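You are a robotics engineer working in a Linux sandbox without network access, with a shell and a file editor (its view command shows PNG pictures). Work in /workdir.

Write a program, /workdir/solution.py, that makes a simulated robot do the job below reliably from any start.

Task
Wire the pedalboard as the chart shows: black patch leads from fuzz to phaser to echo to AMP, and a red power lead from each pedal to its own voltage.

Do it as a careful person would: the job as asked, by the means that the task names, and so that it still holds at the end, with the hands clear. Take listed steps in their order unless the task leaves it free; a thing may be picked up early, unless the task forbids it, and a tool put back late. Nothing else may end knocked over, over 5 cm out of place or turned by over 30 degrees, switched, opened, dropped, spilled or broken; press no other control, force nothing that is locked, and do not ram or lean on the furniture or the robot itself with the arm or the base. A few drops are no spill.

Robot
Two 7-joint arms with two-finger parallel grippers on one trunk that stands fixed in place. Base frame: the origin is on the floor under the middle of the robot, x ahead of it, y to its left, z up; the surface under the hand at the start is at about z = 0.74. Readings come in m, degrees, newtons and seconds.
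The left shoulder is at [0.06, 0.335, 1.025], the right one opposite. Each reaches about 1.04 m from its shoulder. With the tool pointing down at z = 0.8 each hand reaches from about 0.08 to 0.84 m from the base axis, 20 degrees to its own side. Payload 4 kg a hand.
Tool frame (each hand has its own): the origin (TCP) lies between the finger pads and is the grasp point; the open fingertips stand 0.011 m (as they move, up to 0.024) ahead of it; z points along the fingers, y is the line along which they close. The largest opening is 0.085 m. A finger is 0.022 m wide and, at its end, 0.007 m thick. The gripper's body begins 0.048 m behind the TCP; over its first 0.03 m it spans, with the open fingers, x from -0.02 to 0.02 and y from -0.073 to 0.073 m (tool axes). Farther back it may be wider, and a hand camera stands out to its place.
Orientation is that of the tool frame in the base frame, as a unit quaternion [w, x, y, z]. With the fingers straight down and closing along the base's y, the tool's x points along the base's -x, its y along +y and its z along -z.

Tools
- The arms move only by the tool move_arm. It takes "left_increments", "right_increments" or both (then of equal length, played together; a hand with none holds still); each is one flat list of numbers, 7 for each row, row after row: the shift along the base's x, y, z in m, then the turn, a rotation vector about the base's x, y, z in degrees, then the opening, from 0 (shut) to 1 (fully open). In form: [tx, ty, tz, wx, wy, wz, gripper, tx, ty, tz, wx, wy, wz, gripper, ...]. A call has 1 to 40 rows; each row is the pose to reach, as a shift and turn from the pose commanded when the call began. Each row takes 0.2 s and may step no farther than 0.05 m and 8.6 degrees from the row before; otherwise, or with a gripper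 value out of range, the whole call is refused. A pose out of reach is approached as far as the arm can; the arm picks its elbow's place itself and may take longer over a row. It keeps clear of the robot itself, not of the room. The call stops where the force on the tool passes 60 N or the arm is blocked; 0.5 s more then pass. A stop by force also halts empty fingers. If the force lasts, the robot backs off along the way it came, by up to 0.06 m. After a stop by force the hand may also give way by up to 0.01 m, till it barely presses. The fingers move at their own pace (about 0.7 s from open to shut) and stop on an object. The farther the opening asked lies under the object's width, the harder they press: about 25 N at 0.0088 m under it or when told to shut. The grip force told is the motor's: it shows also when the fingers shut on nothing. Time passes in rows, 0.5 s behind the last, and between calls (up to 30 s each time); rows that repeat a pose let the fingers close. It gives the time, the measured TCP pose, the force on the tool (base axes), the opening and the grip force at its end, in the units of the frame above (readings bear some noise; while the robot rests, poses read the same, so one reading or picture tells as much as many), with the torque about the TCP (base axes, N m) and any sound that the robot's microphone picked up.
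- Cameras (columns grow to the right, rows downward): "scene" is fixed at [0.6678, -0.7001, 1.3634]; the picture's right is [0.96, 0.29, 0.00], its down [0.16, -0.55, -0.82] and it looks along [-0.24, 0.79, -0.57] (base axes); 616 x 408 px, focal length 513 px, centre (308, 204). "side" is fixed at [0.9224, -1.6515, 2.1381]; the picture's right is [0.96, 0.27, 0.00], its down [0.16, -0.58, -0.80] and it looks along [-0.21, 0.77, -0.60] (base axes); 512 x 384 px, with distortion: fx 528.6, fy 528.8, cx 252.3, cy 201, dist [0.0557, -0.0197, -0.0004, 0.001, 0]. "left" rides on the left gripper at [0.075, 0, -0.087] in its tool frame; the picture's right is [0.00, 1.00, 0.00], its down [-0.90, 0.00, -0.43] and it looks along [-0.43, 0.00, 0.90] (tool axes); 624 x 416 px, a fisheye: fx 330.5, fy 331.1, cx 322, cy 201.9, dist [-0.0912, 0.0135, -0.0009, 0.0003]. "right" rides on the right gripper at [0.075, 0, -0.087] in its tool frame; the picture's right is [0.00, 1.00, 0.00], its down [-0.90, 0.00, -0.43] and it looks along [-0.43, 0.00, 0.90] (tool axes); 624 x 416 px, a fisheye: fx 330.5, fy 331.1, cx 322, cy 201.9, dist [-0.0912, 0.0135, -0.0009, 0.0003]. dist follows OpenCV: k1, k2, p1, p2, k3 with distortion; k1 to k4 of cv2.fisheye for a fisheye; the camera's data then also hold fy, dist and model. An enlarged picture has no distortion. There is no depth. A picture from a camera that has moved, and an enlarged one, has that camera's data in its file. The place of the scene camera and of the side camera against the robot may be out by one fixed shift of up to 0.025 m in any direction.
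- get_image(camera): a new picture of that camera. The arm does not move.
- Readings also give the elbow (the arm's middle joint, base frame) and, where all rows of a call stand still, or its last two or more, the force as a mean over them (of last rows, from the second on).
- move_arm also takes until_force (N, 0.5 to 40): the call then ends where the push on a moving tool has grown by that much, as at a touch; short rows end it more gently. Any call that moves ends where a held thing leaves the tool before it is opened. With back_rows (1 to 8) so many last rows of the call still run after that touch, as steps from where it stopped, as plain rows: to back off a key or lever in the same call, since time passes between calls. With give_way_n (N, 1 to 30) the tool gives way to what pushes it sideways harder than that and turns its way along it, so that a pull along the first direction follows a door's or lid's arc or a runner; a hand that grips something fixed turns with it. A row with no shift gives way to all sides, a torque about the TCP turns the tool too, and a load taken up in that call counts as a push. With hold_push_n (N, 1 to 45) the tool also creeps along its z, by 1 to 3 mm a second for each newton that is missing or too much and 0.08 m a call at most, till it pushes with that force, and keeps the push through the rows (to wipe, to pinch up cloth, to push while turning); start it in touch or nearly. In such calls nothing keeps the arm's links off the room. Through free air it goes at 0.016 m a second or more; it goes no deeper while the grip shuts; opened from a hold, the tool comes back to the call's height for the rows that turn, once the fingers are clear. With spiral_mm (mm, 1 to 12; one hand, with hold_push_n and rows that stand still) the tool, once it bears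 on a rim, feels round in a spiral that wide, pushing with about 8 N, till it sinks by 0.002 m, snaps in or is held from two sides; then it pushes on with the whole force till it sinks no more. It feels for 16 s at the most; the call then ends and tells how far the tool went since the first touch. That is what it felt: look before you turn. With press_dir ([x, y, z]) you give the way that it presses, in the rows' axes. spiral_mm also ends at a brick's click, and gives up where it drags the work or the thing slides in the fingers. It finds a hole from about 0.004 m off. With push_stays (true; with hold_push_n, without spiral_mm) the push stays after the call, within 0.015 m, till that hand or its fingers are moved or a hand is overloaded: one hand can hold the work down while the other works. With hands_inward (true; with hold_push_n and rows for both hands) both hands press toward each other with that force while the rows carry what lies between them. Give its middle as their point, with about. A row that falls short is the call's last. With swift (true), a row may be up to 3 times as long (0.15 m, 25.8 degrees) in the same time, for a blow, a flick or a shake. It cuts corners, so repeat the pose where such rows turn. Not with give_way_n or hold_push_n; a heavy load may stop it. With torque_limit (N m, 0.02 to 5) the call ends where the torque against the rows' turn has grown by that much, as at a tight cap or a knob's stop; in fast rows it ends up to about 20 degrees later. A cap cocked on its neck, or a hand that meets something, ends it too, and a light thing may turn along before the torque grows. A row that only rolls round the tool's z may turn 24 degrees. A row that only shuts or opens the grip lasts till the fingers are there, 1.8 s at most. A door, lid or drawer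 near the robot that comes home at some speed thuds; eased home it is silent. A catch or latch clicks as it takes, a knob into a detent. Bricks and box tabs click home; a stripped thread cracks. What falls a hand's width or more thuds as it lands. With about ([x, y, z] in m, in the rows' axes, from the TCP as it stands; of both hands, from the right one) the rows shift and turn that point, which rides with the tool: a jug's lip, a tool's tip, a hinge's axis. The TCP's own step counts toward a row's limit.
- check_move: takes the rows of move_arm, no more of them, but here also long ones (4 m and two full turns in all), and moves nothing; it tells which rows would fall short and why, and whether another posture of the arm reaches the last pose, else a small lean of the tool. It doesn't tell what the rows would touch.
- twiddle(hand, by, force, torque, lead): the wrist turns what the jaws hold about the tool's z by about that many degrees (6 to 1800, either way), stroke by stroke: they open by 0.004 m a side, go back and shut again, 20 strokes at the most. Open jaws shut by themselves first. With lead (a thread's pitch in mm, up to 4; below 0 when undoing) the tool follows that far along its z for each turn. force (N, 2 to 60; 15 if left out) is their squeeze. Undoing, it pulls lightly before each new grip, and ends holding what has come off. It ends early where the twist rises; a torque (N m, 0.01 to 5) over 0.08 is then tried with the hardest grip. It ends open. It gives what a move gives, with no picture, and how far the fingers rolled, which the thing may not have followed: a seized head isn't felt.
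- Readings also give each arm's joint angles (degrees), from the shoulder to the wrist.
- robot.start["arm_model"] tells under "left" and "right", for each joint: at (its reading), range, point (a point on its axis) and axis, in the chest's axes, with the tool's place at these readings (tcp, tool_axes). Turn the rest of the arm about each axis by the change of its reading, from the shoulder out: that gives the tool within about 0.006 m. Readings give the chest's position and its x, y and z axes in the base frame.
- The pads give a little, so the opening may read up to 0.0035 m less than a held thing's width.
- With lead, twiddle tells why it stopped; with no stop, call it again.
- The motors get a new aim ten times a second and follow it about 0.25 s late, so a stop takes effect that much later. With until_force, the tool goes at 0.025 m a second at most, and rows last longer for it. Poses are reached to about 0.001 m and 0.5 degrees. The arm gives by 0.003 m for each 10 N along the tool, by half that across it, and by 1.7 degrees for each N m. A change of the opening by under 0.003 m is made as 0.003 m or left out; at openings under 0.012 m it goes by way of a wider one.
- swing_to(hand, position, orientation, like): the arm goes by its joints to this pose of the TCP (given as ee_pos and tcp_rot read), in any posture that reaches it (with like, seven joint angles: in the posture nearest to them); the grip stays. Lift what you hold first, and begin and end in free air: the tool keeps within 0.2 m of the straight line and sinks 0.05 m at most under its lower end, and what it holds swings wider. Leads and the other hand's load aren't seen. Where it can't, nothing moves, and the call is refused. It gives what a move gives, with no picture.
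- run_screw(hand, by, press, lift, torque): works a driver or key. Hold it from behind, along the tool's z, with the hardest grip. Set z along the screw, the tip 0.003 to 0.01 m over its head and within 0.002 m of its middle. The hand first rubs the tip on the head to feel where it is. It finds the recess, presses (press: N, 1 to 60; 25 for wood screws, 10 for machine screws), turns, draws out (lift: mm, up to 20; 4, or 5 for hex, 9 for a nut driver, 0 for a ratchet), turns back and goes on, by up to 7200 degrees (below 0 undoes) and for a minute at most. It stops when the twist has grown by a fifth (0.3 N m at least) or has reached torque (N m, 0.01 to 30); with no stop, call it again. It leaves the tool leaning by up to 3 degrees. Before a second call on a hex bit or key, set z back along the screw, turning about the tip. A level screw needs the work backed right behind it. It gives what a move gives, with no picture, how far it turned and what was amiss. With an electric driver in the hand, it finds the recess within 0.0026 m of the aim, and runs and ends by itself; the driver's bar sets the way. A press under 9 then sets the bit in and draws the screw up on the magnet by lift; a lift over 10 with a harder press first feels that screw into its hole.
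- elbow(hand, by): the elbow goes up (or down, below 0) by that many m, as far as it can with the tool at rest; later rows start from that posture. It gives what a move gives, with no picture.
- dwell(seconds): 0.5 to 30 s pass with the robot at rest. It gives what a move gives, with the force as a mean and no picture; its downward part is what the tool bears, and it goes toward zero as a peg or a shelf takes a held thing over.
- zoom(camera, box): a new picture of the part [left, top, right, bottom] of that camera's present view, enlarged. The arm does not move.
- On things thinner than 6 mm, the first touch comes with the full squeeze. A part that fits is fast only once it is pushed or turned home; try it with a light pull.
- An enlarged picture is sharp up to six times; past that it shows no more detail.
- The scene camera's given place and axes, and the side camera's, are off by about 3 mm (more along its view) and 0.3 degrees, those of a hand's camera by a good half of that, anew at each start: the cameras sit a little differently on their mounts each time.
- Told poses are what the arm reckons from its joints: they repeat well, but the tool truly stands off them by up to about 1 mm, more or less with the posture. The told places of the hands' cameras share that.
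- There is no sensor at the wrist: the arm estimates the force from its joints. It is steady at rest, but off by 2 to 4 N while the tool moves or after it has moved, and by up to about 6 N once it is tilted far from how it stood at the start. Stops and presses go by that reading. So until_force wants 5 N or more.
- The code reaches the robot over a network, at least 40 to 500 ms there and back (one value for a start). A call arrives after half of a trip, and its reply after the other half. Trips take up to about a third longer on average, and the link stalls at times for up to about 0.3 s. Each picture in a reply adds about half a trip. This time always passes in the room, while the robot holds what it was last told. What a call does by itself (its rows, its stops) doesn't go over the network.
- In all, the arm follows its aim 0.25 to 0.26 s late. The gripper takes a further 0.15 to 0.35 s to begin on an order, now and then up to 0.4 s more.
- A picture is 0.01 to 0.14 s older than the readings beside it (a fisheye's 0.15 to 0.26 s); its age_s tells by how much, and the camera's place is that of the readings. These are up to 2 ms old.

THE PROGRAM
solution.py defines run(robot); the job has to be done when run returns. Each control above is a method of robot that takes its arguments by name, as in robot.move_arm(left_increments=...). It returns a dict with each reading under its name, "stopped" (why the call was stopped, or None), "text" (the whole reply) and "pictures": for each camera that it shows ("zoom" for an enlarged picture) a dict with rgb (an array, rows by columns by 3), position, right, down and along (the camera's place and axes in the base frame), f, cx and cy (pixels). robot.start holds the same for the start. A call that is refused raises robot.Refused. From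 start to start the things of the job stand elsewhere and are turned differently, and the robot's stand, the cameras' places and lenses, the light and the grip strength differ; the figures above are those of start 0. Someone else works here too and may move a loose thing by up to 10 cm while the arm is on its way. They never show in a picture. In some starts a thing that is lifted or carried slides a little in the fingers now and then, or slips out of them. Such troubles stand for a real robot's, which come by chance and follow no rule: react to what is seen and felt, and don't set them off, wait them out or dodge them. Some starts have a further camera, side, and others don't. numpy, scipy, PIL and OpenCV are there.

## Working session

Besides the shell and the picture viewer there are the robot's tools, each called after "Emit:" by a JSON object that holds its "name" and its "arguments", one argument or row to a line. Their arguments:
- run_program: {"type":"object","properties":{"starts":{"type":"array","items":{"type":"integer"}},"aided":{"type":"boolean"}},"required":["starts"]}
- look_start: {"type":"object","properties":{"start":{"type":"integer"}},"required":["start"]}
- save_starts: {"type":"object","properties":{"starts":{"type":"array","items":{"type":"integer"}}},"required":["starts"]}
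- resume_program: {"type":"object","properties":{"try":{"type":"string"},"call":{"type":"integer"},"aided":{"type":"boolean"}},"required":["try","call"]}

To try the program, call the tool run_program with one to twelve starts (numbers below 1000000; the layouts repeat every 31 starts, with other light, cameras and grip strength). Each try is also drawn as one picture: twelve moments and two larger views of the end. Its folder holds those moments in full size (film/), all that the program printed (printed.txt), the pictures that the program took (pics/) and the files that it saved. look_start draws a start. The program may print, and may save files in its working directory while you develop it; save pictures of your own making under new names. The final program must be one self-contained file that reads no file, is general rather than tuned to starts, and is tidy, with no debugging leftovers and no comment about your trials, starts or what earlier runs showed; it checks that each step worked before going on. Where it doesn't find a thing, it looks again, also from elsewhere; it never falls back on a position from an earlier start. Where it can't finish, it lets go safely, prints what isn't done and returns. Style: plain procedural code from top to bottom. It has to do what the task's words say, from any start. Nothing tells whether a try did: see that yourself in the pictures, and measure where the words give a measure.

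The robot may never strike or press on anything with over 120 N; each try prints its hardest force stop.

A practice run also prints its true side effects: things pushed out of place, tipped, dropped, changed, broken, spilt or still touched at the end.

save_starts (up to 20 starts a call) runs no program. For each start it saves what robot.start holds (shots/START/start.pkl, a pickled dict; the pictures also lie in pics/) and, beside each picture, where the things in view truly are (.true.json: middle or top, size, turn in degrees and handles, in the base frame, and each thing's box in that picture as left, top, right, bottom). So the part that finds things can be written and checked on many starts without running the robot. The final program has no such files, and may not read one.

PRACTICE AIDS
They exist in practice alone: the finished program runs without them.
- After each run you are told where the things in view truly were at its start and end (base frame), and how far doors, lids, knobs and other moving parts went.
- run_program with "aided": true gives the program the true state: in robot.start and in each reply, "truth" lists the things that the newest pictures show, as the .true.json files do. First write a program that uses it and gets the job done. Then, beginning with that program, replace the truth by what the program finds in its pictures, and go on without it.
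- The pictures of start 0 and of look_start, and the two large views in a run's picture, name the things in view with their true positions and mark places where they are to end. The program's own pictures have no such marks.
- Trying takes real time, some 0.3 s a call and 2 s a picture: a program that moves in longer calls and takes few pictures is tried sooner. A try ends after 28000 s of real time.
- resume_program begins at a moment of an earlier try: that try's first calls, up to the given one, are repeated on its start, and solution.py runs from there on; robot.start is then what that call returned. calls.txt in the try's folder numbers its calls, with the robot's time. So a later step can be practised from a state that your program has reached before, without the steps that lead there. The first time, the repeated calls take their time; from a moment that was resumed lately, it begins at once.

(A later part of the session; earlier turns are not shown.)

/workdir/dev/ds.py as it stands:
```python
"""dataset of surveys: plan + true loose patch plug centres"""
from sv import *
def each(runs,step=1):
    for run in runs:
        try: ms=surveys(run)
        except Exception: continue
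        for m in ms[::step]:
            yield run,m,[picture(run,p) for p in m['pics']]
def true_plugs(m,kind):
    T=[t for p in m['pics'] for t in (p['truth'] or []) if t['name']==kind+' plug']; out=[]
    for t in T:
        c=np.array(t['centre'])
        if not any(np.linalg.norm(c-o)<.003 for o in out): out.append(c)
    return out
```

```bash
cd /workdir; cat src/e_act.py
```

```text
# ---------------------------------------------------------------- handling a plug

def ready(board, hand):
    return lookout(board, 0.28) if hand == 'right' else (place(board, 0.08, 0.17, 1.03), (board[2], 0, 0))


def take_turn(robot, job, hand):
    """Have only this hand over the table."""
    if job['working'] == hand:
        return
    if job['working']:
        other = job['working']
        go(robot, other, [ready(job['board'], other), (PARKED[other], (job['board'][2], 0, 0))], 0.0, settle=0)
    go(robot, hand, [ready(job['board'], hand)], 0.0)
    job['working'] = hand


def set_gap(robot, hand, gap):
    return nudge(robot, hand, np.zeros(3), gap, rows=3)


def let_go(robot, hand, gap):
    """Open the fingers and draw them straight up, clear of all cables."""
    if now[hand + '_finger_gap'] < gap - 0.003:
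        set_gap(robot, hand, gap)
    position, angles = tool_pose(hand)[0], tool_angles(hand)
    if position[2] < TABLE + 0.10:
        go(robot, hand, [(position * [1, 1, 0] + (TABLE + 0.10) * UP, angles)], gap, step=0.02, settle=0)
    if position[2] < TABLE + 0.16:
        go(robot, hand, [(position * [1, 1, 0] + (TABLE + 0.16) * UP, angles)], gap + 0.012, step=0.03, settle=0)


def holds(hand, width):
    return -0.0036 < now[hand + '_finger_gap'] - width < 0.0016 and now[hand + '_finger_gap'] > 0.0008


def carry(robot, hand, stops):
    """Move what is held through the stops, but not against a cable that has caught."""
    return go(robot, hand, stops, 0.0, step=0.02, turn=7.0, settle=0, until_force=SNAG)


def lay_down(robot, hand, stops, gap):
    """Carry what is held to the last stop, or as far as it will go, and leave it on the table."""
    position, angles = stops[-1]
    if now[hand + '_finger_gap'] > 0.0008:
        if not carry(robot, hand, stops[:-1] + [(position + 0.012 * UP, angles)]):
            position, angles = tool_pose(hand)[0] * [1, 1, 0] + position[2] * UP, tool_angles(hand)
        go(robot, hand, [(position, angles)], 0.0, step=0.004, settle=0, until_force=8.0)
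    let_go(robot, hand, gap)


def close_look(robot, hand, plug):
    """The plug as seen from just above, or None if it is no longer there."""
    frame = (*plug['centre'][:2], plug['yaw'] + 90.0)
    picture = zoom_on(robot, hand, place(frame, [-0.06, -0.06, 0.06, 0.06], [-0.045, 0.045] * 2, TABLE))
    plan = make_plan([picture], frame, (-0.065, 0.065), (-0.05, 0.05))
    seen = centre_plug(plan, polish_plug(plan, plug['kind'], plug['centre'], plug['yaw']))
    log('close look', np.round((seen['centre'] - plug['centre']) @ attitude(plug['yaw']) * 1000, 1), round(wrap(seen['yaw'] - plug['yaw']), 1), round(seen['score'], 2), round(plug['score'], 2))  #D
    mark('close', plug=plug, seen=seen)  #D
    return seen if seen['score'] > 0.4 else None


def pinch(robot, grip):
    """Come down from the hover, shut the fingers and tell whether they hold something of the right width."""
    hand, position, angles = grip['hand'], grip['position'], grip['angles']
    if go(robot, hand, [(position + 0.016 * UP, angles)], grip['gap'], step=0.01, until_force=SNAG):
        go(robot, hand, [(position, angles)], grip['gap'], step=0.004, until_force=9.0)
        log('down', np.round((tool_pose(hand)[0] - position) * 1000, 1), now[hand + '_force'], now['stopped'])  #D
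        if tool_pose(hand)[0][2] < position[2] + 0.0018:
            set_gap(robot, hand, 0.0)
            log('gap', now[hand + '_finger_gap'], now[hand + '_grasp_force'], now[hand + '_force'])  #D
            if holds(hand, grip['width']):
                return True
    let_go(robot, hand, grip['gap'])
    return False


def find_socket(robot, hand, board, kind, socket):
    """The board, shifted so that the socket is where the camera sees it between the fingers; None if unseen."""
    cell, half, search = 0.0002, (26 if kind == 'patch' else 23), 45
    z, u = np.mgrid[half + search:-half - search - 1:-1, -half - search:half + search + 1] * cell
    grid = place(board, SOCKETS[socket] + u, 0.0, JACK_Z + z)
    picture = zoom_on(robot, hand, place(board, SOCKETS[socket] + np.array([-0.02, 0.02] * 2), [-0.02, -0.02, 0.075, 0.075], JACK_Z))
    radius = np.hypot(*np.mgrid[-half:half + 1, -half:half + 1]) * cell
    pattern = radius > 0.0038 if kind == 'patch' else abs(radius - 0.00375) < 0.0003
    face = sample(picture, np.float32(picture['rgb']).mean(2), grid)
    match = cv2.matchTemplate(face, cv2.GaussianBlur(np.float32(pattern), (0, 0), 1.5), cv2.TM_CCOEFF_NORMED)
    row, column = np.unravel_index(match.argmax(), match.shape)
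    eye = picture['position']
    sight = grid[row + half, column + half] - eye
    shift = eye + sight * (JACK_Z - eye[2]) / sight[2] - place(board, SOCKETS[socket], 0.0, JACK_Z)
    log('socket', socket, round(float(match.max()), 2), np.round(np.array(on_board((0, 0, board[2]), shift)) * 1000, 1))  #D
    mark('socket', board=board, socket=socket, kind=kind)  #D
    return board + [shift[0], shift[1], 0.0] if match.max() > (0.7 if kind == 'patch' else 0.5) else None


def rock(robot, hand, centre, way, advance, gap):
    """Rock the held plug about its own axis, through centre, while the aim advances along it."""
    position, axes = tool_pose(hand)
    angles = []
    for side in (10.0, -10.0):
        turn = Rotation.from_rotvec(side * way, degrees=True).as_matrix()
        if reach_margin(hand, centre + turn @ (position - centre), turn @ axes) > 0.002:
            angles += [side / 2, side, side / 2, 0.0]
    angles = angles or [0.0]
    rows = [float(x) for k, a in enumerate(angles, 1) for x in (*(advance * k / len(angles) * way), *(a * way), gap / OPENING)]
    return note(robot.move_arm(**{hand + '_increments': rows}, about=[float(x) for x in centre - position]))


def work_along(robot, hand, centre, way, travel, limit, gap=0.0):
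    """Work the held plug along its socket with no more than the limit's force, rocking it where it binds.

    It ends at a snap. Gives how far the hand went."""
    start, idle = tool_pose(hand)[0], np.array(now[hand + '_force'])
    aim = gone = force = 0.0
    stalls = 0
    while not now['snapped'] and gone < travel and stalls < (4 if limit > 15.0 else 1):
        step = float(np.clip(min((limit - force) / 2000, limit / 1500 - aim + gone), 0.0, 0.004 if force < 5.0 else 0.002))
        if force < 10.0 and aim - gone < 0.007:
            reply = nudge(robot, hand, step * way, gap, rows=2)
        else:
            reply = rock(robot, hand, centre + gone * way, way, step, gap)
        aim, before = aim + step, gone
        gone, force = (tool_pose(hand)[0] - start) @ way, (idle - now[hand + '_force']) @ way
        stalls = stalls + 1 if step < 0.0012 and gone - before < 0.0006 else 0
        log('   push aim %.1f gone %.1f F %.1f' % (aim * 1000, gone * 1000, force), np.round((now[hand + '_force'] - idle) @ attitude(bearing(way)), 1)[1:], now[hand + '_finger_gap'], 'SNAP' * now['snapped'])  #D
        if reply['stopped']:
            return gone
    if aim - gone > 0.0015:
        nudge(robot, hand, (gone - aim) * way, gap)
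    return gone


def change_grip(robot, hand, stops, gap):
    """Slide the opened fingers along a plug that stands in its socket, and close them to the gap."""
    set_gap(robot, hand, 0.022)
    angles = tool_angles(hand)
    go(robot, hand, [(stop, angles) for stop in stops], 0.022, step=0.005, until_force=9.0)
    set_gap(robot, hand, gap)


def insert(robot, board, grip, rise):
    """Work the plug into its socket. Gives 'home', 'out' (it is before the socket again) or 'stuck'."""
    hand, inward = grip['hand'], heading(board[2])
    centre = place(board, SOCKETS[grip['socket']], BARREL, JACK_Z)
    long_pin, full = grip['kind'] == 'patch', PLUGS[grip['kind']]['tip'] - BARREL
    now['snapped'], depth = False, -0.005
    go(robot, hand, [socket_stop(board, grip, depth, rise)], 0.0, step=0.01, until_force=SNAG)
    if long_pin:
        depth += work_along(robot, hand, centre, inward, 0.013, 12.0)
    if depth > 0.006 or not long_pin:
        depth += work_along(robot, hand, centre, inward, full + 0.006 - depth, 19.0)
    if long_pin and depth > 0.011 and not now['snapped']:
        log('BOOT')  #D
        behind = tool_pose(hand)[0] - 0.034 * inward
        change_grip(robot, hand, [behind, behind - 0.009 * UP], 0.006)
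        work_along(robot, hand, centre, inward, max(full - depth, 0.0) + 0.02, 25.0, 0.006)
        if not now['snapped']:
            behind = tool_pose(hand)[0] + 0.009 * UP
            change_grip(robot, hand, [behind, behind + 0.025 * inward], 0.0)
            depth = full
    if now['snapped']:
        return 'home'
    log('PULL', round(depth, 4))  #D
    if depth > 0.003 and work_along(robot, hand, centre, -inward, depth, 19.0) < depth - 0.004:
        return 'stuck'
    return 'out' if carry(robot, hand, [socket_stop(board, grip, -STAND_OFF)]) or depth < 0.003 else 'stuck'


def connect(robot, job, grip):
    """Take the plug, carry it to its socket and push it home; else put it back. Gives what became of it."""
    hand, board = grip['hand'], job['board']
    plug = go(robot, hand, grip_stops(grip)[:1], grip['gap']) and close_look(robot, hand, grip['plug'])
    if not plug:
        let_go(robot, hand, grip['gap'])
        return 'out'
    grip = take_grip(grip, plug['centre'], plug['yaw'])
    if not pinch(robot, grip):
        return 'out'
    position, axes = tool_pose(hand)
    grip['held'] = (plug['centre'] - position) @ axes * [1, 0, 1]
    way = carry_stops(board, grip)
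    arrived = carry(robot, hand, way[:3]) and holds(hand, grip['width'])
    arrived = arrived and go(robot, hand, way[3:], 0.0, step=0.012, until_force=SNAG)
    log('carried', arrived, now[hand + '_finger_gap'], now[hand + '_force'], now[hand + '_joint angles'])  #D
    for rise in (0.0, 0.0035, -0.0035) if arrived else ():
        seen = find_socket(robot, hand, board, grip['kind'], grip['socket']) if holds(hand, grip['width']) else None
        if seen is None:
            break
        board = seen
        result = insert(robot, board, grip, rise)
        if result != 'out':
            let_go(robot, hand, grip['width'] + 0.009)
            return result
    above = tool_pose(hand)[0] * [1, 1, 0] + max(way[2][0][2], tool_pose(hand)[0][2]) * UP
    lifted = tool_pose(hand)[0][2] > way[0][0][2] + 0.02
    lay_down(robot, hand, [(above, tool_angles(hand)), way[1]] * int(lifted) + [way[0]], grip['gap'])
    return 'out'


def shift_lead(robot, grip, stops):
    """Take hold of a lead and lay it down at the last of the stops."""
    if not go(robot, grip['hand'], grip_stops(grip)[:1], grip['gap']) or not pinch(robot, grip):
        return False
    lay_down(robot, grip['hand'], stops, grip['gap'])
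    return True


# ---------------------------------------------------------------- the job

def search_board(robot, job):
    """Look for the board afresh, with the right hand out of the fixed camera's way."""
    for spot, yaw in (((0.40, -0.30, 1.20), 0.0), ((0.36, -0.02, 1.20), 45.0), ((0.30, -0.62, 1.16), 0.0)):
        go(robot, 'right', [(np.array(spot), (yaw, 10, 0))], 0.0)
        board, score = spot_board([note(robot.get_image(camera=c))['pictures'][c] for c in ('scene', 'right')])
        log('search', board, score)  #D
        if score > 2.0:
            job['board'] = board
            return


def survey(robot, job):
    """Look down on the table; update the board's pose and give the plan, or None if the board isn't found."""
    take_turn(robot, job, 'right')
    for attempt in range(4):
        board = job['board']
        go(robot, 'right', [lookout(board, (0.28, 0.22, 0.33)[(job['view'] + attempt) % 3])], 0.0)
        pictures = [zoom_on(robot, 'right', place(board, [a, a, b, b], [-0.11, 0.31] * 2, [BOX_Z[1], TABLE] * 2))
                    for a, b in ((-0.09, 0.3), (0.22, 0.61))]
        fitted, match = fit_board(pictures, board)
        log('survey', np.round(fitted, 4), round(match, 2), now['clock'])  #D
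        if match < 0.3:
            search_board(robot, job)
            continue
        job['board'] = fitted
        if np.hypot(*(fitted - board)[:2]) < 0.03:
            mark('survey', board=fitted, seated=job['seated'], earlier=job['earlier'], table=job['table'])  #D
            return make_plan(pictures, fitted, (-0.1, 0.64), (-0.03, 0.34))
    return None


def check_seats(robot, job):
    """Survey the table, and strike off the sockets that are seen to be empty from two sides. Gives the plan."""
    suspects = [(kind, sockets, socket) for kind in PLUGS for sockets in job['seated'][kind] for socket in sockets]
    for look in range(2):
        plan = survey(robot, job)
        if plan is None:
            return None
        suspects = [(kind, sockets, socket) for kind, sockets, socket in suspects if seat_score(plan, job['board'], kind, socket) < 0.3]
        if not suspects:
            break
        log('SUSPECT', [s[2] for s in suspects])  #D
        job['view'] += 1
    for kind, sockets, socket in suspects:
        sockets.remove(socket)
        job['stuck'].discard(socket)
    return plan


def read_table(job, plan):
    """The leads of each kind, each with how sure their pairing is. Adds to the plan where there is room."""
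    job['table'] = job['table'] or table_outline(plan)
    map_hidden(plan, filled(job))
    found, leads, plugs = {}, [], []
    for kind in PLUGS:
        loose = find_plugs(plan, job['table'], kind)
        found[kind] = find_leads(plan, job['table'], kind, loose, job['seated'][kind], job['earlier'][kind])
        job['earlier'][kind] = [np.array([end['centre'] for end in lead['ends']]) for lead in found[kind][0]
                                if all(end and 'socket' not in end for end in lead['ends'])]
        leads += found[kind][0]
        plugs += [plug for plug in loose if plug['score'] > 0.6]
    map_room(plan, leads, plugs)
    map_overhead(plan, leads, filled(job))
    return found


def plug_one_end(robot, job, plan, ends, sockets, done):
    """Try the best grip that plugs one of the ends into one of the sockets. Tells whether there was one."""
    grips = []
    for (lead, end), socket in itertools.product(ends, sockets):
        plug = lead['ends'][end]
        if plug and within(job['table'], plug['centre']) > 0.0 and failures(job, plug['centre']) % 3 < 2:
            risk = 0.0 if done else mate_risk(job, lead, end, socket) + 6 * on_board(job['board'], plug['centre'])[1]
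            risk += 2.5 * failures(job, plug['centre'])
            grips += [dict(grip, cost=grip['cost'] + risk) for grip in plugging_grips(job, plan, plug, socket)]
    for grip in sorted(grips, key=lambda grip: grip['cost'])[:8]:
        take_turn(robot, job, grip['hand'])
        home = socket_stop(job['board'], grip, PLUGS[grip['kind']]['tip'] - BARREL + 0.006)
        log('try', grip['hand'], grip['socket'], np.int32(np.array(on_board(job['board'], grip['plug']['centre'])) * 1000), grip['angles'][1:], grip['lean'], 'gap', round(grip['gap'], 4), 'retreat', round(grip['retreat'], 3), round(grip['cost'], 1))  #D
        if can_follow(robot, grip['hand'], grip_stops(grip) + carry_stops(job['board'], grip) + [home]):
            result = connect(robot, job, grip)
            log({'home': 'SEATED', 'out': 'FAILED', 'stuck': 'STUCK'}[result], grip['socket'], now['clock'])  #D
            if result == 'out':
                job['failed'].append(grip['plug']['centre'])
            else:
                done.append(grip['socket'])
                job['stuck'].update([grip['socket']] * (result == 'stuck'))
            return True
    return False


def free_one_end(robot, job, plan, ends, leads):
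    """Lay one of the ends where it can be seen and taken."""
    options = []
    for lead, end in ends:
        other = lead['ends'][1 - end]
        anchor = other['centre'] - 0.05 * heading(other['yaw']) if other and 'socket' in other else None
        options += [(grip, anchor) for grip in shifting_grips(job, plan, lead, end, leads)]
    for grip, anchor in sorted(options, key=lambda option: option[0]['cost'])[:16]:
        stops = lay_stops(job, plan, grip, anchor)
        if stops:
            take_turn(robot, job, grip['hand'])
            log('SHIFT', grip['hand'], np.int32(np.array(on_board(job['board'], grip['point'])) * 1000), np.round(grip['angles']), grip['rest'], round(grip['cost'], 1))  #D
            if can_follow(robot, grip['hand'], grip_stops(grip) + stops):
                shift_lead(robot, grip, stops)
                job['failed'].append(grip['point'])
                return
    job['failed'] += [lead['ends'][end]['centre'] for lead, end in ends if lead['ends'][end]]
    log('NOTHING TO DO')  #D


def next_step(robot, job, plan, kind, index, attempt):
    """Bring a connection one step on: plug in one end, or lay a plug where it can be taken."""
    found = read_table(job, plan)
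    leads, margin = found[kind]
    log('leads', [(round(l['cost'], 1), [e and (e.get('socket') or (*np.int32(np.array(on_board(job['board'], e['centre'])) * 1000).tolist(), int(wrap(e['yaw'] - job['board'][2])), round(float(e['score']), 2))) for e in l['ends']]) for l in leads], round(margin, 1))  #D
    done = job['seated'][kind][index]
    sockets = [socket for socket in WIRING[kind][index] if socket not in done]
    if done:
        ends = [(lead, 1) for lead in leads if lead['ends'][0] and lead['ends'][0].get('socket') == done[0]]
    else:
        ends = [(lead, end) for lead in leads if lead['ends'][0] and 'socket' not in lead['ends'][0] for end in (0, 1)]
    unsure = done and (margin < 3.0 or ends[0][0]['ends'][1] is None)
    if unsure and attempt == 0:
        log('UNSURE')  #D
        return
    if unsure and attempt < 4 or not plug_one_end(robot, job, plan, ends, sockets, done):
        free_one_end(robot, job, plan, ends, found['patch'][0] + found['power'][0])


def wire(robot, job):
    """Work through the connections in the chart's order. One that won't go is left till the others are made."""
    connections = [(kind, index) for kind in WIRING for index in range(3)]
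    tries = dict.fromkeys(connections, 0)
    for step in range(70):
        plan = check_seats(robot, job)
        unmade = [c for c in connections if len(job['seated'][c[0]][c[1]]) < 2 and tries[c] < 16]
        if plan is None or not unmade:
            return
        kind, index = min(unmade, key=lambda c: tries[c] // 8)
        before = len(filled(job))
        next_step(robot, job, plan, kind, index, tries[kind, index])
        progress = len(filled(job)) > before
        tries[kind, index] = 0 if progress else tries[kind, index] + 1
        job['view'] = 0 if progress else job['view'] + 1


def run(robot):
    note(robot.start)
    for hand in SHOULDER:
        lenses[hand] = mount(hand, robot.start['pictures'][hand])
    board, score = spot_board([robot.start['pictures'][camera] for camera in ('scene', 'left', 'right')])
    job = {'board': board, 'table': None, 'working': None, 'view': 0, 'failed': [], 'stuck': set(),
           'seated': {kind: [[], [], []] for kind in WIRING}, 'earlier': {kind: [] for kind in WIRING}}
    try:
        for hand in ('left', 'right'):
            flip_wrist(robot, hand)
            true_camera(robot, hand)
            if hand == 'left':
                go(robot, hand, [(PARKED[hand], (board[2], 0, 0))], 0.0, settle=0)
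        if score < 2.0:
            search_board(robot, job)
        wire(robot, job)
    except robot.Refused as refusal:
        print('The robot refused a move:', refusal)
        let_go(robot, job['working'] or 'right', 0.024)
    missing = [socket for socket in SOCKETS if socket not in filled(job) or socket in job['stuck']]
    print('Not plugged home: ' + ', '.join(missing) if missing else 'All six leads are connected.')
```

```bash
cd /workdir; cat src/b_board.py src/c_leads.py; cat dev/debug.py
```

```text
# ---------------------------------------------------------------- the board

def pedal_colours(rgb):
    """How red (fuzz), yellow (phaser) and blue (echo) each pixel is."""
    c = cv2.GaussianBlur(np.float32(rgb), (0, 0), 1.0)
    r, g, b = np.moveaxis(c / (c.sum(2, keepdims=True) + 30), 2, 0)
    red = ramp(r - g, 0.15, 0.28) * ramp(g - b, 0.14, 0.08)
    yellow = ramp(g - b, 0.12, 0.22) * ramp(r - g, -0.03, 0.02) * ramp(r - g, 0.24, 0.17)
    blue = ramp(b - r, 0.12, 0.2) * ramp(g - r, 0.06, 0.12)
    return np.float32(np.dstack([red, yellow, blue]))


def spot_board(pictures):
    """Search the whole workspace for the three pedals in their row; gives the board and a score."""
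    cell = 0.008
    y, x = np.mgrid[-0.9:0.9:cell, -0.2:1.4:cell]
    grid = np.dstack([x, y, np.full_like(x, BOX_Z[1])])
    plan = sum(sample(p, pedal_colours(p['rgb']), grid) for p in pictures)
    dy, dx = np.mgrid[-36:37, -36:37] * cell
    best = (-1.0, None)
    for yaw in np.arange(-180.0, 180.0, 3.0):
        u, v = on_board((0, 0, yaw), np.dstack([dx, dy, 0 * dx]))
        score = 0
        for k, middle in enumerate(PEDALS):
            far = np.maximum(abs(u + 0.234 - middle), abs(v))
            top, around = far < 0.047, (far > 0.06) & (far < 0.085) & (v < 0.05)
            kernel = np.float32(top / top.sum() - 0.5 * around / around.sum())
            score = score + np.sqrt(np.maximum(cv2.filter2D(plan[..., k], -1, kernel, borderType=cv2.BORDER_CONSTANT), 0))
        at = np.unravel_index(score.argmax(), score.shape)
        if score[at] > best[0]:
            best = (score[at], np.array([*place((x[at], y[at], yaw), -0.234, 0.05, 0)[:2], yaw]))
    return best[1], best[0]


def outline_match(board, views, reach):
    """How well each pedal's outline follows the edge of its colour, from 0 to 1."""
    scores = np.zeros(3)
    for k, middle in enumerate(PEDALS):
        u, v, z = np.meshgrid([middle - 0.0495, middle + 0.0495], [-0.0995, -0.0005], BOX_Z)
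        corners = place(board, u.ravel(), v.ravel(), z.ravel())
        total, count = 0.0, 0.0
        for picture, colours in views:
            hull = cv2.convexHull(np.float32(project(picture, corners)))[:, 0]
            edges = np.roll(hull, -1, 0) - hull
            lengths = np.linalg.norm(edges, axis=1) + 1e-6
            inward = edges[:, ::-1] * [-1, 1] / lengths[:, None] * reach
            along = hull[:, None] + edges[:, None] * np.linspace(0.1, 0.9, 14)[:, None]
            inner, outer = (ndimage.map_coordinates(colours[k], (along + side * inward[:, None]).T[::-1], order=1, cval=np.nan)
                            for side in (1, -1))
            total += np.nansum((inner - outer) * lengths)
            count += np.sum(np.isfinite(inner - outer) * lengths)
        scores[k] = total / max(count, 2000.0)
    return scores


def fit_board(pictures, board):
    """Refine the board's pose on the pedals' outlines; gives it with the worst pedal's match."""
    colours = [pedal_colours(p['rgb']) for p in pictures]
    for reach, move in ((20.0, 0.02), (7.0, 0.006), (2.5, 0.002)):
        views = [(p, [cv2.GaussianBlur(c[..., k], (0, 0), reach * 0.7) for k in range(3)]) for p, c in zip(pictures, colours)]
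        simplex = np.vstack([board, board + np.diag([move, move, 200 * move])])
        board = optimize.minimize(lambda b: -outline_match(b, views, reach).sum(), board, method='Nelder-Mead',
                                  options=dict(initial_simplex=simplex, maxfev=110, xatol=1e-4, fatol=1e-4)).x
    return board, outline_match(board, views, 5.0).min()


def lookout(board, u):
    """A pose of the right hand from which its camera sees the table in front of the board."""
    options = []
    for v in np.arange(0.14, 0.36, 0.03):
        angles = (board[2], np.degrees(np.arctan2(v, 0.44)) - 29.5, 0.0)
        axes = attitude(*angles)
        position = place(board, u, v, TABLE + 0.44) - axes @ CAMERA
        options.append((min(reach_margin('right', position, axes), 0.06) - 0.1 * v, position, angles))
    return max(options, key=lambda option: option[0])[1:]


# ---------------------------------------------------------------- the leads

def lead_marks(rgb):
    """Per pixel of a plan at 1 mm: black cable, red lead, brightness against the ground, and bare table."""
    c = np.float32(rgb)
    ground = cv2.dilate(np.float32(cv2.medianBlur(rgb, 41)) + 4, np.ones((31, 31)))
    light, pale = c.max(2), c.min(2)
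    share = c / (c.sum(2, keepdims=True) + 30)
    red = ramp(share[..., 0] - share[..., 1], 0.08, 0.28) * ramp(share[..., 1] - share[..., 2], 0.13, 0.08)
    dip = 1 - light / np.minimum(cv2.morphologyEx(light, cv2.MORPH_CLOSE, np.ones((17, 17))) + 4, 1.1 * ground.max(2))
    grey = (pale > 0.7 * np.percentile(pale, 75)) & (share[..., 0] - share[..., 2] < 0.1)
    green = share[..., 1] - np.maximum(share[..., 0], share[..., 2]) > 0.04
    return {'patch': ramp(dip, 0.25, 0.65), 'power': red, 'bare': np.float32(grey | green), 'light': c[..., 1] / ground[..., 1]}


def make_plan(pictures, frame, u_range, v_range):
    """The table seen from above at 1 mm a pixel, from pictures that share one viewpoint."""
    v, u = np.mgrid[v_range[0]:v_range[1]:0.001, u_range[0]:u_range[1]:0.001]
    grid = place(frame, u, v, TABLE + 0.005)
    plan = {'frame': frame, 'corner': (u_range[0], v_range[0]), 'eye': np.array(pictures[0]['position'])}
    depth = np.zeros(u.shape)
    for picture in pictures:
        pixels = np.float32(project(picture, grid))
        inside = np.minimum(pixels, np.array(picture['rgb'].shape[1::-1]) - 1 - pixels).min(2)
        rgb = cv2.remap(picture['rgb'], pixels[..., 0], pixels[..., 1], cv2.INTER_LINEAR, borderMode=cv2.BORDER_REPLICATE)
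        for name, mark in lead_marks(rgb).items():
            plan[name] = np.float32(np.where(inside > depth, mark, plan.get(name, 0.0)))
        depth = np.maximum(depth, inside)
    plan['seen'] = np.float32(depth > 0)
    return plan


def plan_pixels(plan, points):
    """Where points show on the plan: along the line of sight down to its level."""
    eye = plan['eye']
    flat = eye + (points - eye) * (eye[2] - TABLE - 0.005) / (eye[2] - points[..., 2:])
    u, v = on_board(plan['frame'], flat)
    return np.array([v - plan['corner'][1], u - plan['corner'][0]]) * 1000


def read(plan, name, points):
    return ndimage.map_coordinates(plan[name], plan_pixels(plan, np.asarray(points)), order=1)


def plug_score(plan, kind, centres, yaws):
    """How much the plan looks like a plug with its barrel at each centre, pointing along each yaw."""
    ahead, aside = heading(yaws)[:, None, None], heading(yaws + 90.0)[:, None, None]

    def spots(name, along, across, up=0.0):
        along, across = np.array(along)[:, None, None], np.array(across)[:, None]
        return read(plan, name, centres[:, None, None] + (along * ahead + across * aside + up * UP) / 1000)

    def mean(*where):
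        return spots(*where).mean((1, 2))

    def ridge(along, middle, side):
        top, flanks = spots('light', along, middle).max(2), []
        for rim in (spots('light', along, s * np.array(side)).min(2) for s in (-1, 1)):
            flanks.append(ramp(top - rim, 0.04, 0.22) * (0.35 + 0.65 * ramp(rim / np.clip(top, 0.5, 1.0), 0.36, 0.5)))
        return np.sqrt(flanks[0] * flanks[1]).mean(1)

    barrel, pin = (-12, -7, -2, 3, 8, 12), (20, 26, 32, 38, 42)
    if kind == 'power':
        body = mean('power', barrel, (-4, 0, 4))
        tail = mean('power', (-20, -25, -30), (0,))
        clear = 1 - np.minimum(*(mean('power', (17, 20), (-4, 0, 4), up) for up in (-4, 4)))
        clear *= np.minimum(*(mean('power', (11, 13), (-3, 3), up) for up in (-3, 3)))
        waist = 1 - mean('power', (-26, -30), (-5, 5))
        flanks = 1 - mean('power', barrel, (-7.5, 7.5))
        return body ** 1.5 * np.sqrt(tail * clear * waist * flanks) * (0.8 + 0.2 * ridge((18, 21), (0,), (4,)))
    boot = mean('patch', (-17, -18.5), (-2.8, 0, 2.8), 2) ** 1.5 * mean('patch', (-22, -26, -30), (0,))
    metal = ramp(mean('light', (-13, -11), (-2, 0, 2), 5), 0.35, 0.75) * (1 - mean('power', barrel + pin, (0,)))
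    body = ridge(barrel, (-3, 0, 3), (7, 8.5))
    dull = ramp(mean('light', pin, (-8, 8)) - mean('light', pin, (-2, 0, 2)), 0.04, 0.2) * (1 - mean('patch', (50, 54), (-3, 0, 3)))
    return np.sqrt(boot * metal * body * (0.15 + 0.85 * np.maximum(ridge(pin, (-1.2, 1.2), (3.5, 5)), 0.8 * dull)))


def polish_plug(plan, kind, centre, yaw):
    for move in (0.0016, 0.0016, 0.0008, 0.0004):
        dx, dy, turn = (g.ravel() for g in np.mgrid[-2:3, -2:3, -2:3])
        centres, yaws = centre + np.c_[dx, dy, 0 * dx] * move, yaw + turn * move * 2000
        scores = plug_score(plan, kind, centres, yaws)
        centre, yaw = centres[scores.argmax()], yaws[scores.argmax()]
    return {'kind': kind, 'centre': centre, 'yaw': wrap(yaw), 'score': scores.max()}


def centre_plug(plan, plug):
    """The plug, shifted sideways and turned to lie evenly between the edges of its outline."""
    shape = PLUGS[plug['kind']]
    along = np.r_[np.arange(-0.012, 0.013, 0.003), np.arange(0.024, shape['tip'] - 0.002, 0.003)]
    half = np.where(along < BARREL, shape['radius'], 0.0031)
    shift, turn = (g.reshape(-1, 1) for g in np.mgrid[-0.005:0.0051:0.00025, -8:8.1:1.0])
    yaws = plug['yaw'] + turn
    centres = plug['centre'] + shift[..., None] * heading(plug['yaw'] + 90.0)

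    def spots(name, along, across):
        return read(plan, name, centres + np.c_[along] * heading(yaws) + np.c_[across] * heading(yaws + 90.0))

    score = 1.0
    for side in (-1, 1):
        step = spots('light', along, side * (half - 0.0007)) - spots('light', along, side * (half + 0.0007))
        boot = spots(plug['kind'], [-0.019, -0.021, -0.023, -0.026], side * np.array([0.0035, 0.003, 0.0025, 0.0018]))
        score = score * np.sqrt(np.minimum(abs(step), 0.25)).mean(1) * boot.mean(1)
    return dict(plug, centre=centres[score.argmax(), 0], yaw=wrap(yaws[score.argmax(), 0]))


def find_plugs(plan, table, kind):
    """The plugs of a kind that lie on the table, likeliest first."""
    thick = cv2.blur(plan[kind], (5, 5)) > (0.75 if kind == 'power' else 0.6)
    v, u = np.array(np.nonzero(thick[::2, ::2])) * 0.002 + np.array(plan['corner'])[::-1, None]
    seeds = place(plan['frame'], u, v, TABLE + PLUGS[kind]['radius'])
    yaws = np.tile(np.arange(0.0, 360.0, 10.0), len(seeds))
    centres = np.repeat(seeds, 36, 0) + (0.019 if kind == 'patch' else 0.0) * heading(yaws)
    scores = plug_score(plan, kind, centres, yaws) * (read(plan, 'hidden', centres) < 0.5)
    plugs = []
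    for _ in range(24):
        if scores.max(initial=0) < 0.25:
            break
        best = scores.argmax()
        plug = polish_plug(plan, kind, centres[best], yaws[best])
        scores[np.linalg.norm(centres - centres[best], axis=1) < 0.009] = 0
        offsets = [(plug['centre'] - p['centre']) @ attitude(p['yaw']) for p in plugs]
        if not any(abs(d[0]) < 0.03 and abs(d[1]) < 0.008 for d in offsets):
            plugs.append(plug)
    plugs = [p for p in plugs if p['score'] > 0.4 and within(table, p['centre']) > -0.015 and read(plan, 'hidden', [p['centre']]) < 0.5]
    return sorted(plugs, key=lambda p: -p['score'])


def plug_line(plug, start, end):
    return plug['centre'] + np.arange(start, end, 0.001)[:, None] * heading(plug['yaw'])


def paint(plan, image, points, width, value):
    cv2.polylines(image, [np.int32(np.round(plan_pixels(plan, points)[::-1].T))], False, value, width)


def map_hidden(plan, sockets):
    """Add to the plan where the board and the plugs in these sockets hide the table."""
    board, hidden = plan['frame'], np.zeros(plan['seen'].shape, np.uint8)
    paint(plan, hidden, place(board, [-0.01, 0.478], -0.010, BOX_Z[0]), 46, 1)
    for socket in sockets:
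        paint(plan, hidden, place(board, SOCKETS[socket], [0.0, 0.028], JACK_Z), 15, 1)
    plan['hidden'] = np.float32(hidden)


def table_outline(plan):
    """The table top as a convex outline: corners, and the inward normals of the edges from them."""
    labels = ndimage.label(ndimage.binary_opening(plan['bare'] > 0.5, iterations=2))[0]
    v, u = np.mgrid[0.03:0.12:0.005, 0.05:0.45:0.005]
    row, column = np.int32(plan_pixels(plan, place(plan['frame'], u, v, TABLE)))
    top = np.isin(labels, labels[row, column]) & (labels > 0)
    hull = cv2.approxPolyDP(cv2.convexHull(cv2.findNonZero(np.uint8(top))), 2.0, True)[:, 0] / 1000 + plan['corner']
    corners = place(plan['frame'], hull[:, 0], hull[:, 1], 0.0)
    normals = heading(bearing(np.roll(corners, -1, 0) - corners) + 90.0)
    return corners, normals * np.sign(np.sum((corners.mean(0) - corners) * normals, 1))[:, None]


def within(table, points):
    """How far points lie inside the table's edge."""
    corners, normals = table
    return (np.asarray(points) @ normals.T - np.sum(corners * normals, 1)).min(-1)


def seated_plug(board, kind, socket):
    return {'kind': kind, 'centre': place(board, SOCKETS[socket], BARREL + 0.001, JACK_Z), 'yaw': board[2], 'socket': socket}


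def seat_score(plan, board, kind, socket):
    """How much it looks as if a plug stood in the socket, from 0 to 1."""
    u, v = np.meshgrid(SOCKETS[socket] + np.arange(-0.006, 0.0061, 0.001), np.arange(0.022, 0.048, 0.002), indexing='ij')
    marks = np.minimum(*(read(plan, kind, place(board, u + side, v, JACK_Z)) for side in (-0.001, 0.001)))
    if kind == 'patch':
        marks = np.where(v > 0.032, marks, 0.0) * 1.8
    return min(marks.mean(1).max(), 1.0)


def cable_heights(first, second, lengths):
    """A cable lies on the table but for the stretch that hangs down from a seated plug."""
    lift = np.zeros_like(lengths)
    for plug, distance in ((first, lengths), (second, CABLE - lengths)):
        if plug and 'socket' in plug:
            t = ramp(distance, 0.0, 0.14)
            lift = np.maximum(lift, 1 - t * t * (3 - 2 * t))
    return TABLE + 0.003 + lift * (JACK_Z - TABLE - 0.003)


def trace(plan, table, plug, ends):
    """Follow a plug's cable. Gives a cost and a path to each of the ends; an end of None stands for any place."""
    step, turns = 0.005, np.array([0.0, -6, 6, -13, 13, -22, 22, -34, 34, -48, 48])
    lengths = np.arange(1, 73) * step
    heights = cable_heights(plug, ends[0], lengths)
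    points, yaws, costs = (plug['centre'] - TAIL * heading(plug['yaw']))[None], np.array([plug['yaw'] + 180.0]), np.zeros(1)
    history, best = [(points, None)], [(np.inf, 0, 0)] * len(ends)
    for k, (length, height) in enumerate(zip(lengths, heights), 1):
        parents = np.repeat(np.arange(len(points)), len(turns))
        turn = np.tile(turns, len(points))
        yaws, start = yaws[parents] + turn, points[parents]
        points = start + step * heading(yaws)
        points[:, 2] = height
        seen = (read(plan, plug['kind'], points) + read(plan, plug['kind'], (start + points) / 2)) / 2
        beyond = 0.004 - within(table, points)
        seen = np.where(beyond > 0, np.maximum(seen, 0.7 - 0.4 * ramp(beyond, 0.03, 0.08)), seen)
        seen = seen + (0.5 - seen) * read(plan, 'hidden', points)
        costs = costs[parents] + 1.0 - seen + np.where(beyond > 0, 0.25, 0.5) * np.minimum((turn / 25) ** 2, abs(turn) / 25)
        order = np.argsort(costs)[:18000]
        grain = np.where((beyond[order] > 0) | (costs[order] > costs.min() + 2.0), 2.0, 1.0)[:, None]
        cells = np.int64(np.round(np.c_[points[order, :2] / 0.002, yaws[order] % 360 / 10] / grain) * grain) @ [1 << 24, 1 << 8, 1]
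        keep = order[np.sort(np.unique(cells, return_index=True)[1])[:2000]]
        points, yaws, costs = points[keep], yaws[keep], costs[keep]
        history.append((points, parents[keep]))
        for i, end in enumerate(ends if abs(length - CABLE) < 0.06 else ()):
            total = costs + ((length - CABLE) / 0.014) ** 2
            if end:
                along, across, _ = ((points - end['centre']) @ attitude(end['yaw'])).T
                miss = np.hypot(np.maximum(abs(along - TAIL) - 0.003, 0), across)
                total = total + (miss / 0.003) ** 2 + (wrap(yaws - end['yaw']) / 30) ** 2
            best[i] = min(best[i], (total.min(), k, total.argmin()))
    found = []
    for cost, k, index in best:
        path = []
        for points, parents in history[k::-1]:
            path.append(points[index])
            index = 0 if parents is None else parents[index]
        found.append((min(cost, 45.0), np.array(path[::-1])))
    return found


def overlap(first, second):
    if first['path'] is None or second['path'] is None:
        return 0.0
    gaps = np.linalg.norm(first['path'][:, None, :2] - second['path'][:, :2], axis=2).min(1)
    return 0.3 * ramp(gaps, 0.004, 0.0025).sum()


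def pair_doubt(first, second, earlier):
    """Plugs more likely share a lead if they did so in these places before, or else lie side by side."""
    ends = np.array([first['centre'], second['centre']])
    doubt = 2.0 * ramp(abs(np.linalg.norm(ends[0] - ends[1]) - 0.035), 0.003, 0.015)
    doubt += 2.0 * ramp(abs(wrap(first['yaw'] - second['yaw'])), 8.0, 30.0)
    for before in earlier:
        for order in (before, before[::-1]):
            doubt = min(doubt, 4.0 * ramp(np.linalg.norm(ends - order, axis=1), 0.004, 0.03).sum() - 3.0)
    return doubt


def find_leads(plan, table, kind, plugs, seated, earlier):
    """Sort the plugs and cables of a kind into three leads. seated lists the sockets filled so far, lead by lead.

    A lead has two ends (None where one can't be seen) and the path of its cable. Also gives by how much
    the next best reading, with another mate for a half-connected lead, is worse."""
    known = [[seated_plug(plan['frame'], kind, socket) for socket in sockets] for sockets in seated if sockets]
    plugs = plugs[:8 - sum(map(len, known))]
    weak = [15 * max(0.0, 0.8 - p['score']) for p in plugs] + [9.0]
    groups = []
    for ends in known:
        mates = ends[1:] or plugs + [None]
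        groups.append([{'ends': [ends[0], mate], 'path': path, 'uses': {i} if mate and not ends[1:] else set(),
                        'cost': cost + (0 if ends[1:] else weak[i])}
                       for i, (mate, (cost, path)) in enumerate(zip(mates, trace(plan, table, ends[0], mates)))])
    if len(known) < 3:
        traces = [trace(plan, table, plug, plugs + [None]) for plug in plugs]
        fresh = [{'ends': [None, None], 'path': None, 'uses': set(), 'cost': 45.0}]
        for i, plug in enumerate(plugs):
            fresh.append({'ends': [plug, None], 'path': traces[i][-1][1], 'uses': {i}, 'cost': traces[i][-1][0] + weak[i] + weak[-1]})
            for j in range(i):
                a, b = (i, j) if traces[i][j][0] < traces[j][i][0] else (j, i)
                cost = traces[a][b][0] + weak[i] + weak[j] + pair_doubt(plugs[i], plugs[j], earlier)
                fresh.append({'ends': [plugs[a], plugs[b]], 'path': traces[a][b][1], 'uses': {i, j}, 'cost': cost})
        groups += [fresh[:1] + sorted(fresh[1:], key=lambda lead: lead['cost'])[:18]] * (3 - len(known))
    readings = [(0.0, [])]
    for group in groups:
        readings = [(cost + lead['cost'] + sum(overlap(lead, other) for other in leads), leads + [lead])
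                    for cost, leads in readings for lead in group if not any(lead['uses'] & other['uses'] for other in leads)]
        readings = sorted(readings, key=lambda reading: reading[0])[:150]
    cost, leads = readings[0]
    rivals = [c for c, others in readings if any(b['uses'] - a['uses'] for a, b in zip(leads[:len(known)], others))]
    return leads, min(rivals, default=cost + 50.0) - cost


import pickle, copy, traceback, time
_marks = []; _n = [0]; _kept = []
np.set_printoptions(suppress=True, precision=4, linewidth=200, legacy='1.25')
def log(*a):
    with open('log.txt', 'a') as f: print('[%d]' % _n[0], *a, file=f)
def brief(r):
    return [l[:300] for l in r['text'].split('\n') if l and not any(l.startswith(k) for k in ('left_', 'right_', 'chest', 'clock', 'left j', 'right j'))]
def keep(p, hand):
    _kept.append(dict({k: v for k, v in p.items() if k != 'rgb'}, call=_n[0], hand=hand, tool=tool_pose(hand), gap=now[hand + '_finger_gap'], truth=now.get('truth'))); return p
def mark(tag, **k):
    _marks.append(dict(copy.deepcopy(k), tag=tag, call=_n[0], pics=_kept[-2:] if tag == 'survey' else _kept[-1:]))
    pickle.dump(dict(marks=_marks, kept=_kept, fix={h: lenses[h]['fix'] for h in lenses}), open('marks.pkl', 'wb'))
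class _Count:
    def __init__(s, r): s.r = r; s.start = r.start; s.Refused = r.Refused
    def __getattr__(s, name):
        def f(**k):
            _n[0] += 1
            r = getattr(s.r, name)(**k)
            extra = [l for l in brief(r) if 'snap' not in l] if name in ('move_arm', 'swing_to') else None
            if extra: log('   !', extra)
            return r
        return f
_run = run
def run(robot):
    log('begin')
    try: _run(_Count(robot))
    except Exception:
        log(traceback.format_exc()); print(traceback.format_exc()[-600:])
    t = open('log.txt').read(); print({k: t.count(k) for k in ('SEATED', 'FAILED', 'SHIFT', 'BOOT', 'PULL', 'STUCK', 'SUSPECT', 'UNSURE', 'NOTHING') if k in t}, 'cpu', int(time.process_time()))
```

```bash
cd /workdir; ls dev runs; cat dev/sv.py dev/dry.py dev/lg.py
```

```text
dev:
an1.py
an2.py
an3.py
an4.py
b0.pkl
build.sh
cl.py
debug.py
dry.py
ds.py
e1.py
e2.py
ev1.py
ev2.py
ev3.py
ev4.py
ex1.py
ex2.py
ex3.py
ex4.py
ex5.py
ex6.py
ex7.py
exp.sh
geo.py
ld.py
lg.py
mont.py
mot0.py
pushes.py
rough.pkl
sv.py
t1.py
t2.py
t3.py
t4.py
t5.py
t6.py
t7.py
t8.py
t9.py

runs:
003_start0
004_start0
005_start0
006_start0
007_start0
008_start0
009_start0
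010_start0
010_start1
010_start10
010_start14
010_start18
010_start21
010_start24
010_start25
010_start3
010_start4
010_start5
010_start7
011_start0
011_start21
011_start3
011_start7
012_start21
013_start21
014_start21
015_start21
016_start21
017_start21
018_start21
019_start0
019_start1
019_start10
019_start14
019_start21
019_start4
019_start5
019_start7
020_start5
"""sv.py run call [call...] : draw surveys with the current finder"""
from ld import *
import pickle,time
def marks(run): return pickle.load(open(f'/workdir/runs/{run}/marks.pkl','rb'))
def picture(run,meta):
    fs=sorted(glob.glob(f'/workdir/runs/{run}/pics/*zoom.png'))
    K=marks(run)['kept']; i=[k['call'] for k in K].index(meta['call'])
    return dict(meta,rgb=np.array(Image.open(fs[i]).convert('RGB')))
def surveys(run): return [m for m in marks(run)['marks'] if m['tag']=='survey']
def desc(S,b,leads): return [(round(float(l['cost']),1), [e and (e.get('socket') or (*np.int32(np.array(S.on_board(b, e['centre'])) * 1000).tolist(), int(S.wrap(e['yaw'] - b[2])), round(float(e['score']), 2))) for e in l['ends']]) for l in leads]
if __name__=='__main__':
    S=lib(); ims=[];lab=[]; raw='raw' in sys.argv
    for a in sys.argv[1:]:
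        if a=='raw': continue
        if 'start' in a: run=a; continue
        m=min(surveys(run),key=lambda m:abs(m['call']-int(a))); P=[picture(run,p) for p in m['pics']]; b=m['board']
        plan=S.make_plan(P,b,(-0.1,0.64),(-0.03,0.34)); tab=m['table'] or S.table_outline(plan); L=[]; S.map_hidden(plan,[s for k in S.PLUGS for l in m['seated'][k] for s in l])
        if not raw:
          for k in S.PLUGS:
            l,mg=S.find_leads(plan,tab,k,S.find_plugs(plan,tab,k),m['seated'][k],m['earlier'][k]); L+=l; print(run,m['call'],k,desc(S,b,l),round(mg,1))
        ims.append(draw(S,P,plan,L,tab)); lab.append(f'{run} {m["call"]}')
    mont(ims,2,labels=lab)
"""dry run of planning on stored surveys"""
from ds import *
S=lib()
for run,m,P in each(sys.argv[2:],int(sys.argv[1])):
    b=m['board']; plan=S.make_plan(P,b,(-0.1,0.64),(-0.03,0.34)); job=dict(board=b,table=m['table'],failed=[],seated=m['seated'],earlier=m['earlier'])
    t=time.time(); f=S.read_table(job,plan); t1=time.time()-t
    todo=[(k,i) for k in S.WIRING for i in range(3) if len(m['seated'][k][i])<2]
    if not todo: continue
    k,i=todo[0]; done=m['seated'][k][i]; L=f[k][0]
    ends=[(l,1) for l in L if l['ends'][0] and l['ends'][0].get('socket')==done[0]] if done else [(l,e) for l in L if l['ends'][0] and 'socket' not in l['ends'][0] for e in (0,1)]
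    out=[]
    for l,e in ends:
        p=l['ends'][e]
        if not p: out.append(None); continue
        G=S.plugging_grips(job,plan,p,[s for s in S.WIRING[k][i] if s not in done][0]); g=min(G,key=lambda g:g['cost']) if G else None
        out.append((*np.int32(np.array(S.on_board(b,p['centre']))*1000).tolist(), g and (round(float(g['cost']),1),round(g['gap']*1000,1),round(float(g['retreat'])*1000))))
    t2=time.time()-t
    sh=sum(len(S.shifting_grips(job,plan,l,e,f['patch'][0]+f['power'][0])) for l,e in ends[:2])
    print(run[4:],m['call'],k,i,out,sh,'%.1f %.1f %.1f'%(t1,t2,time.time()-t))
"""compact story of a run"""
import re,sys,glob
for run in sys.argv[1:]:
  for f in sorted(glob.glob(f'/workdir/runs/{run}/log.txt')):
    out=[]; extra=''
    for l in open(f):
        m=re.match(r'\[(\d+)\] (.*)',l)
        if not m: out.append('??'+l[:80].strip()); continue
        n,t=m.groups()
        if t.startswith('survey'): sv=n
        elif t.startswith('try'):
            k=re.match(r'try (\w)\w+ (.*?) \[ *(\S+) +(\S+) *\] \((.*?)\) (\S+) gap (\S+) retreat (\S+)',t).groups()
            out.append(f'{sv}:{"L " if k[0]=="l" else ""}{k[1].replace(" ","")}@{k[2]},{k[3]}'+(f' r{float(k[7])*1000:.0f}' if float(k[7]) else ''))
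        elif t.startswith('SHIFT'):
            k=re.match(r'SHIFT (\w)\w+ \[ *(\S+) +(\S+) *\] \[.*?\] (\S+)',t).groups(); out.append(f'{sv}:{"L " if k[0]=="l" else ""}shift@{k[1]},{k[2]}/{float(k[3])*1000:.0f}')
        elif t.startswith('NOTHING'):
            if not out[-1].endswith('N'): out.append(sv+':N')
            else: out[-1]+='N'
        elif t.startswith(('FAILED','STUCK','BOOT','PULL','UNSURE','SUSPECT','search')): out[-1]+=' '+t.split()[0]+'['+n+']'
        elif t.startswith('go failed'): out[-1]+=' go!'+n
        elif t.startswith('check_move'): out[-1]+=' chk!'
        elif 'thud' in t: out[-1]+=' THUD'+n
        elif t.startswith('gap') and float(t.split()[1])<0.0009: out[-1]+=' empty'
    print(f.split('/')[-2],' | '.join(out),'\n')
```

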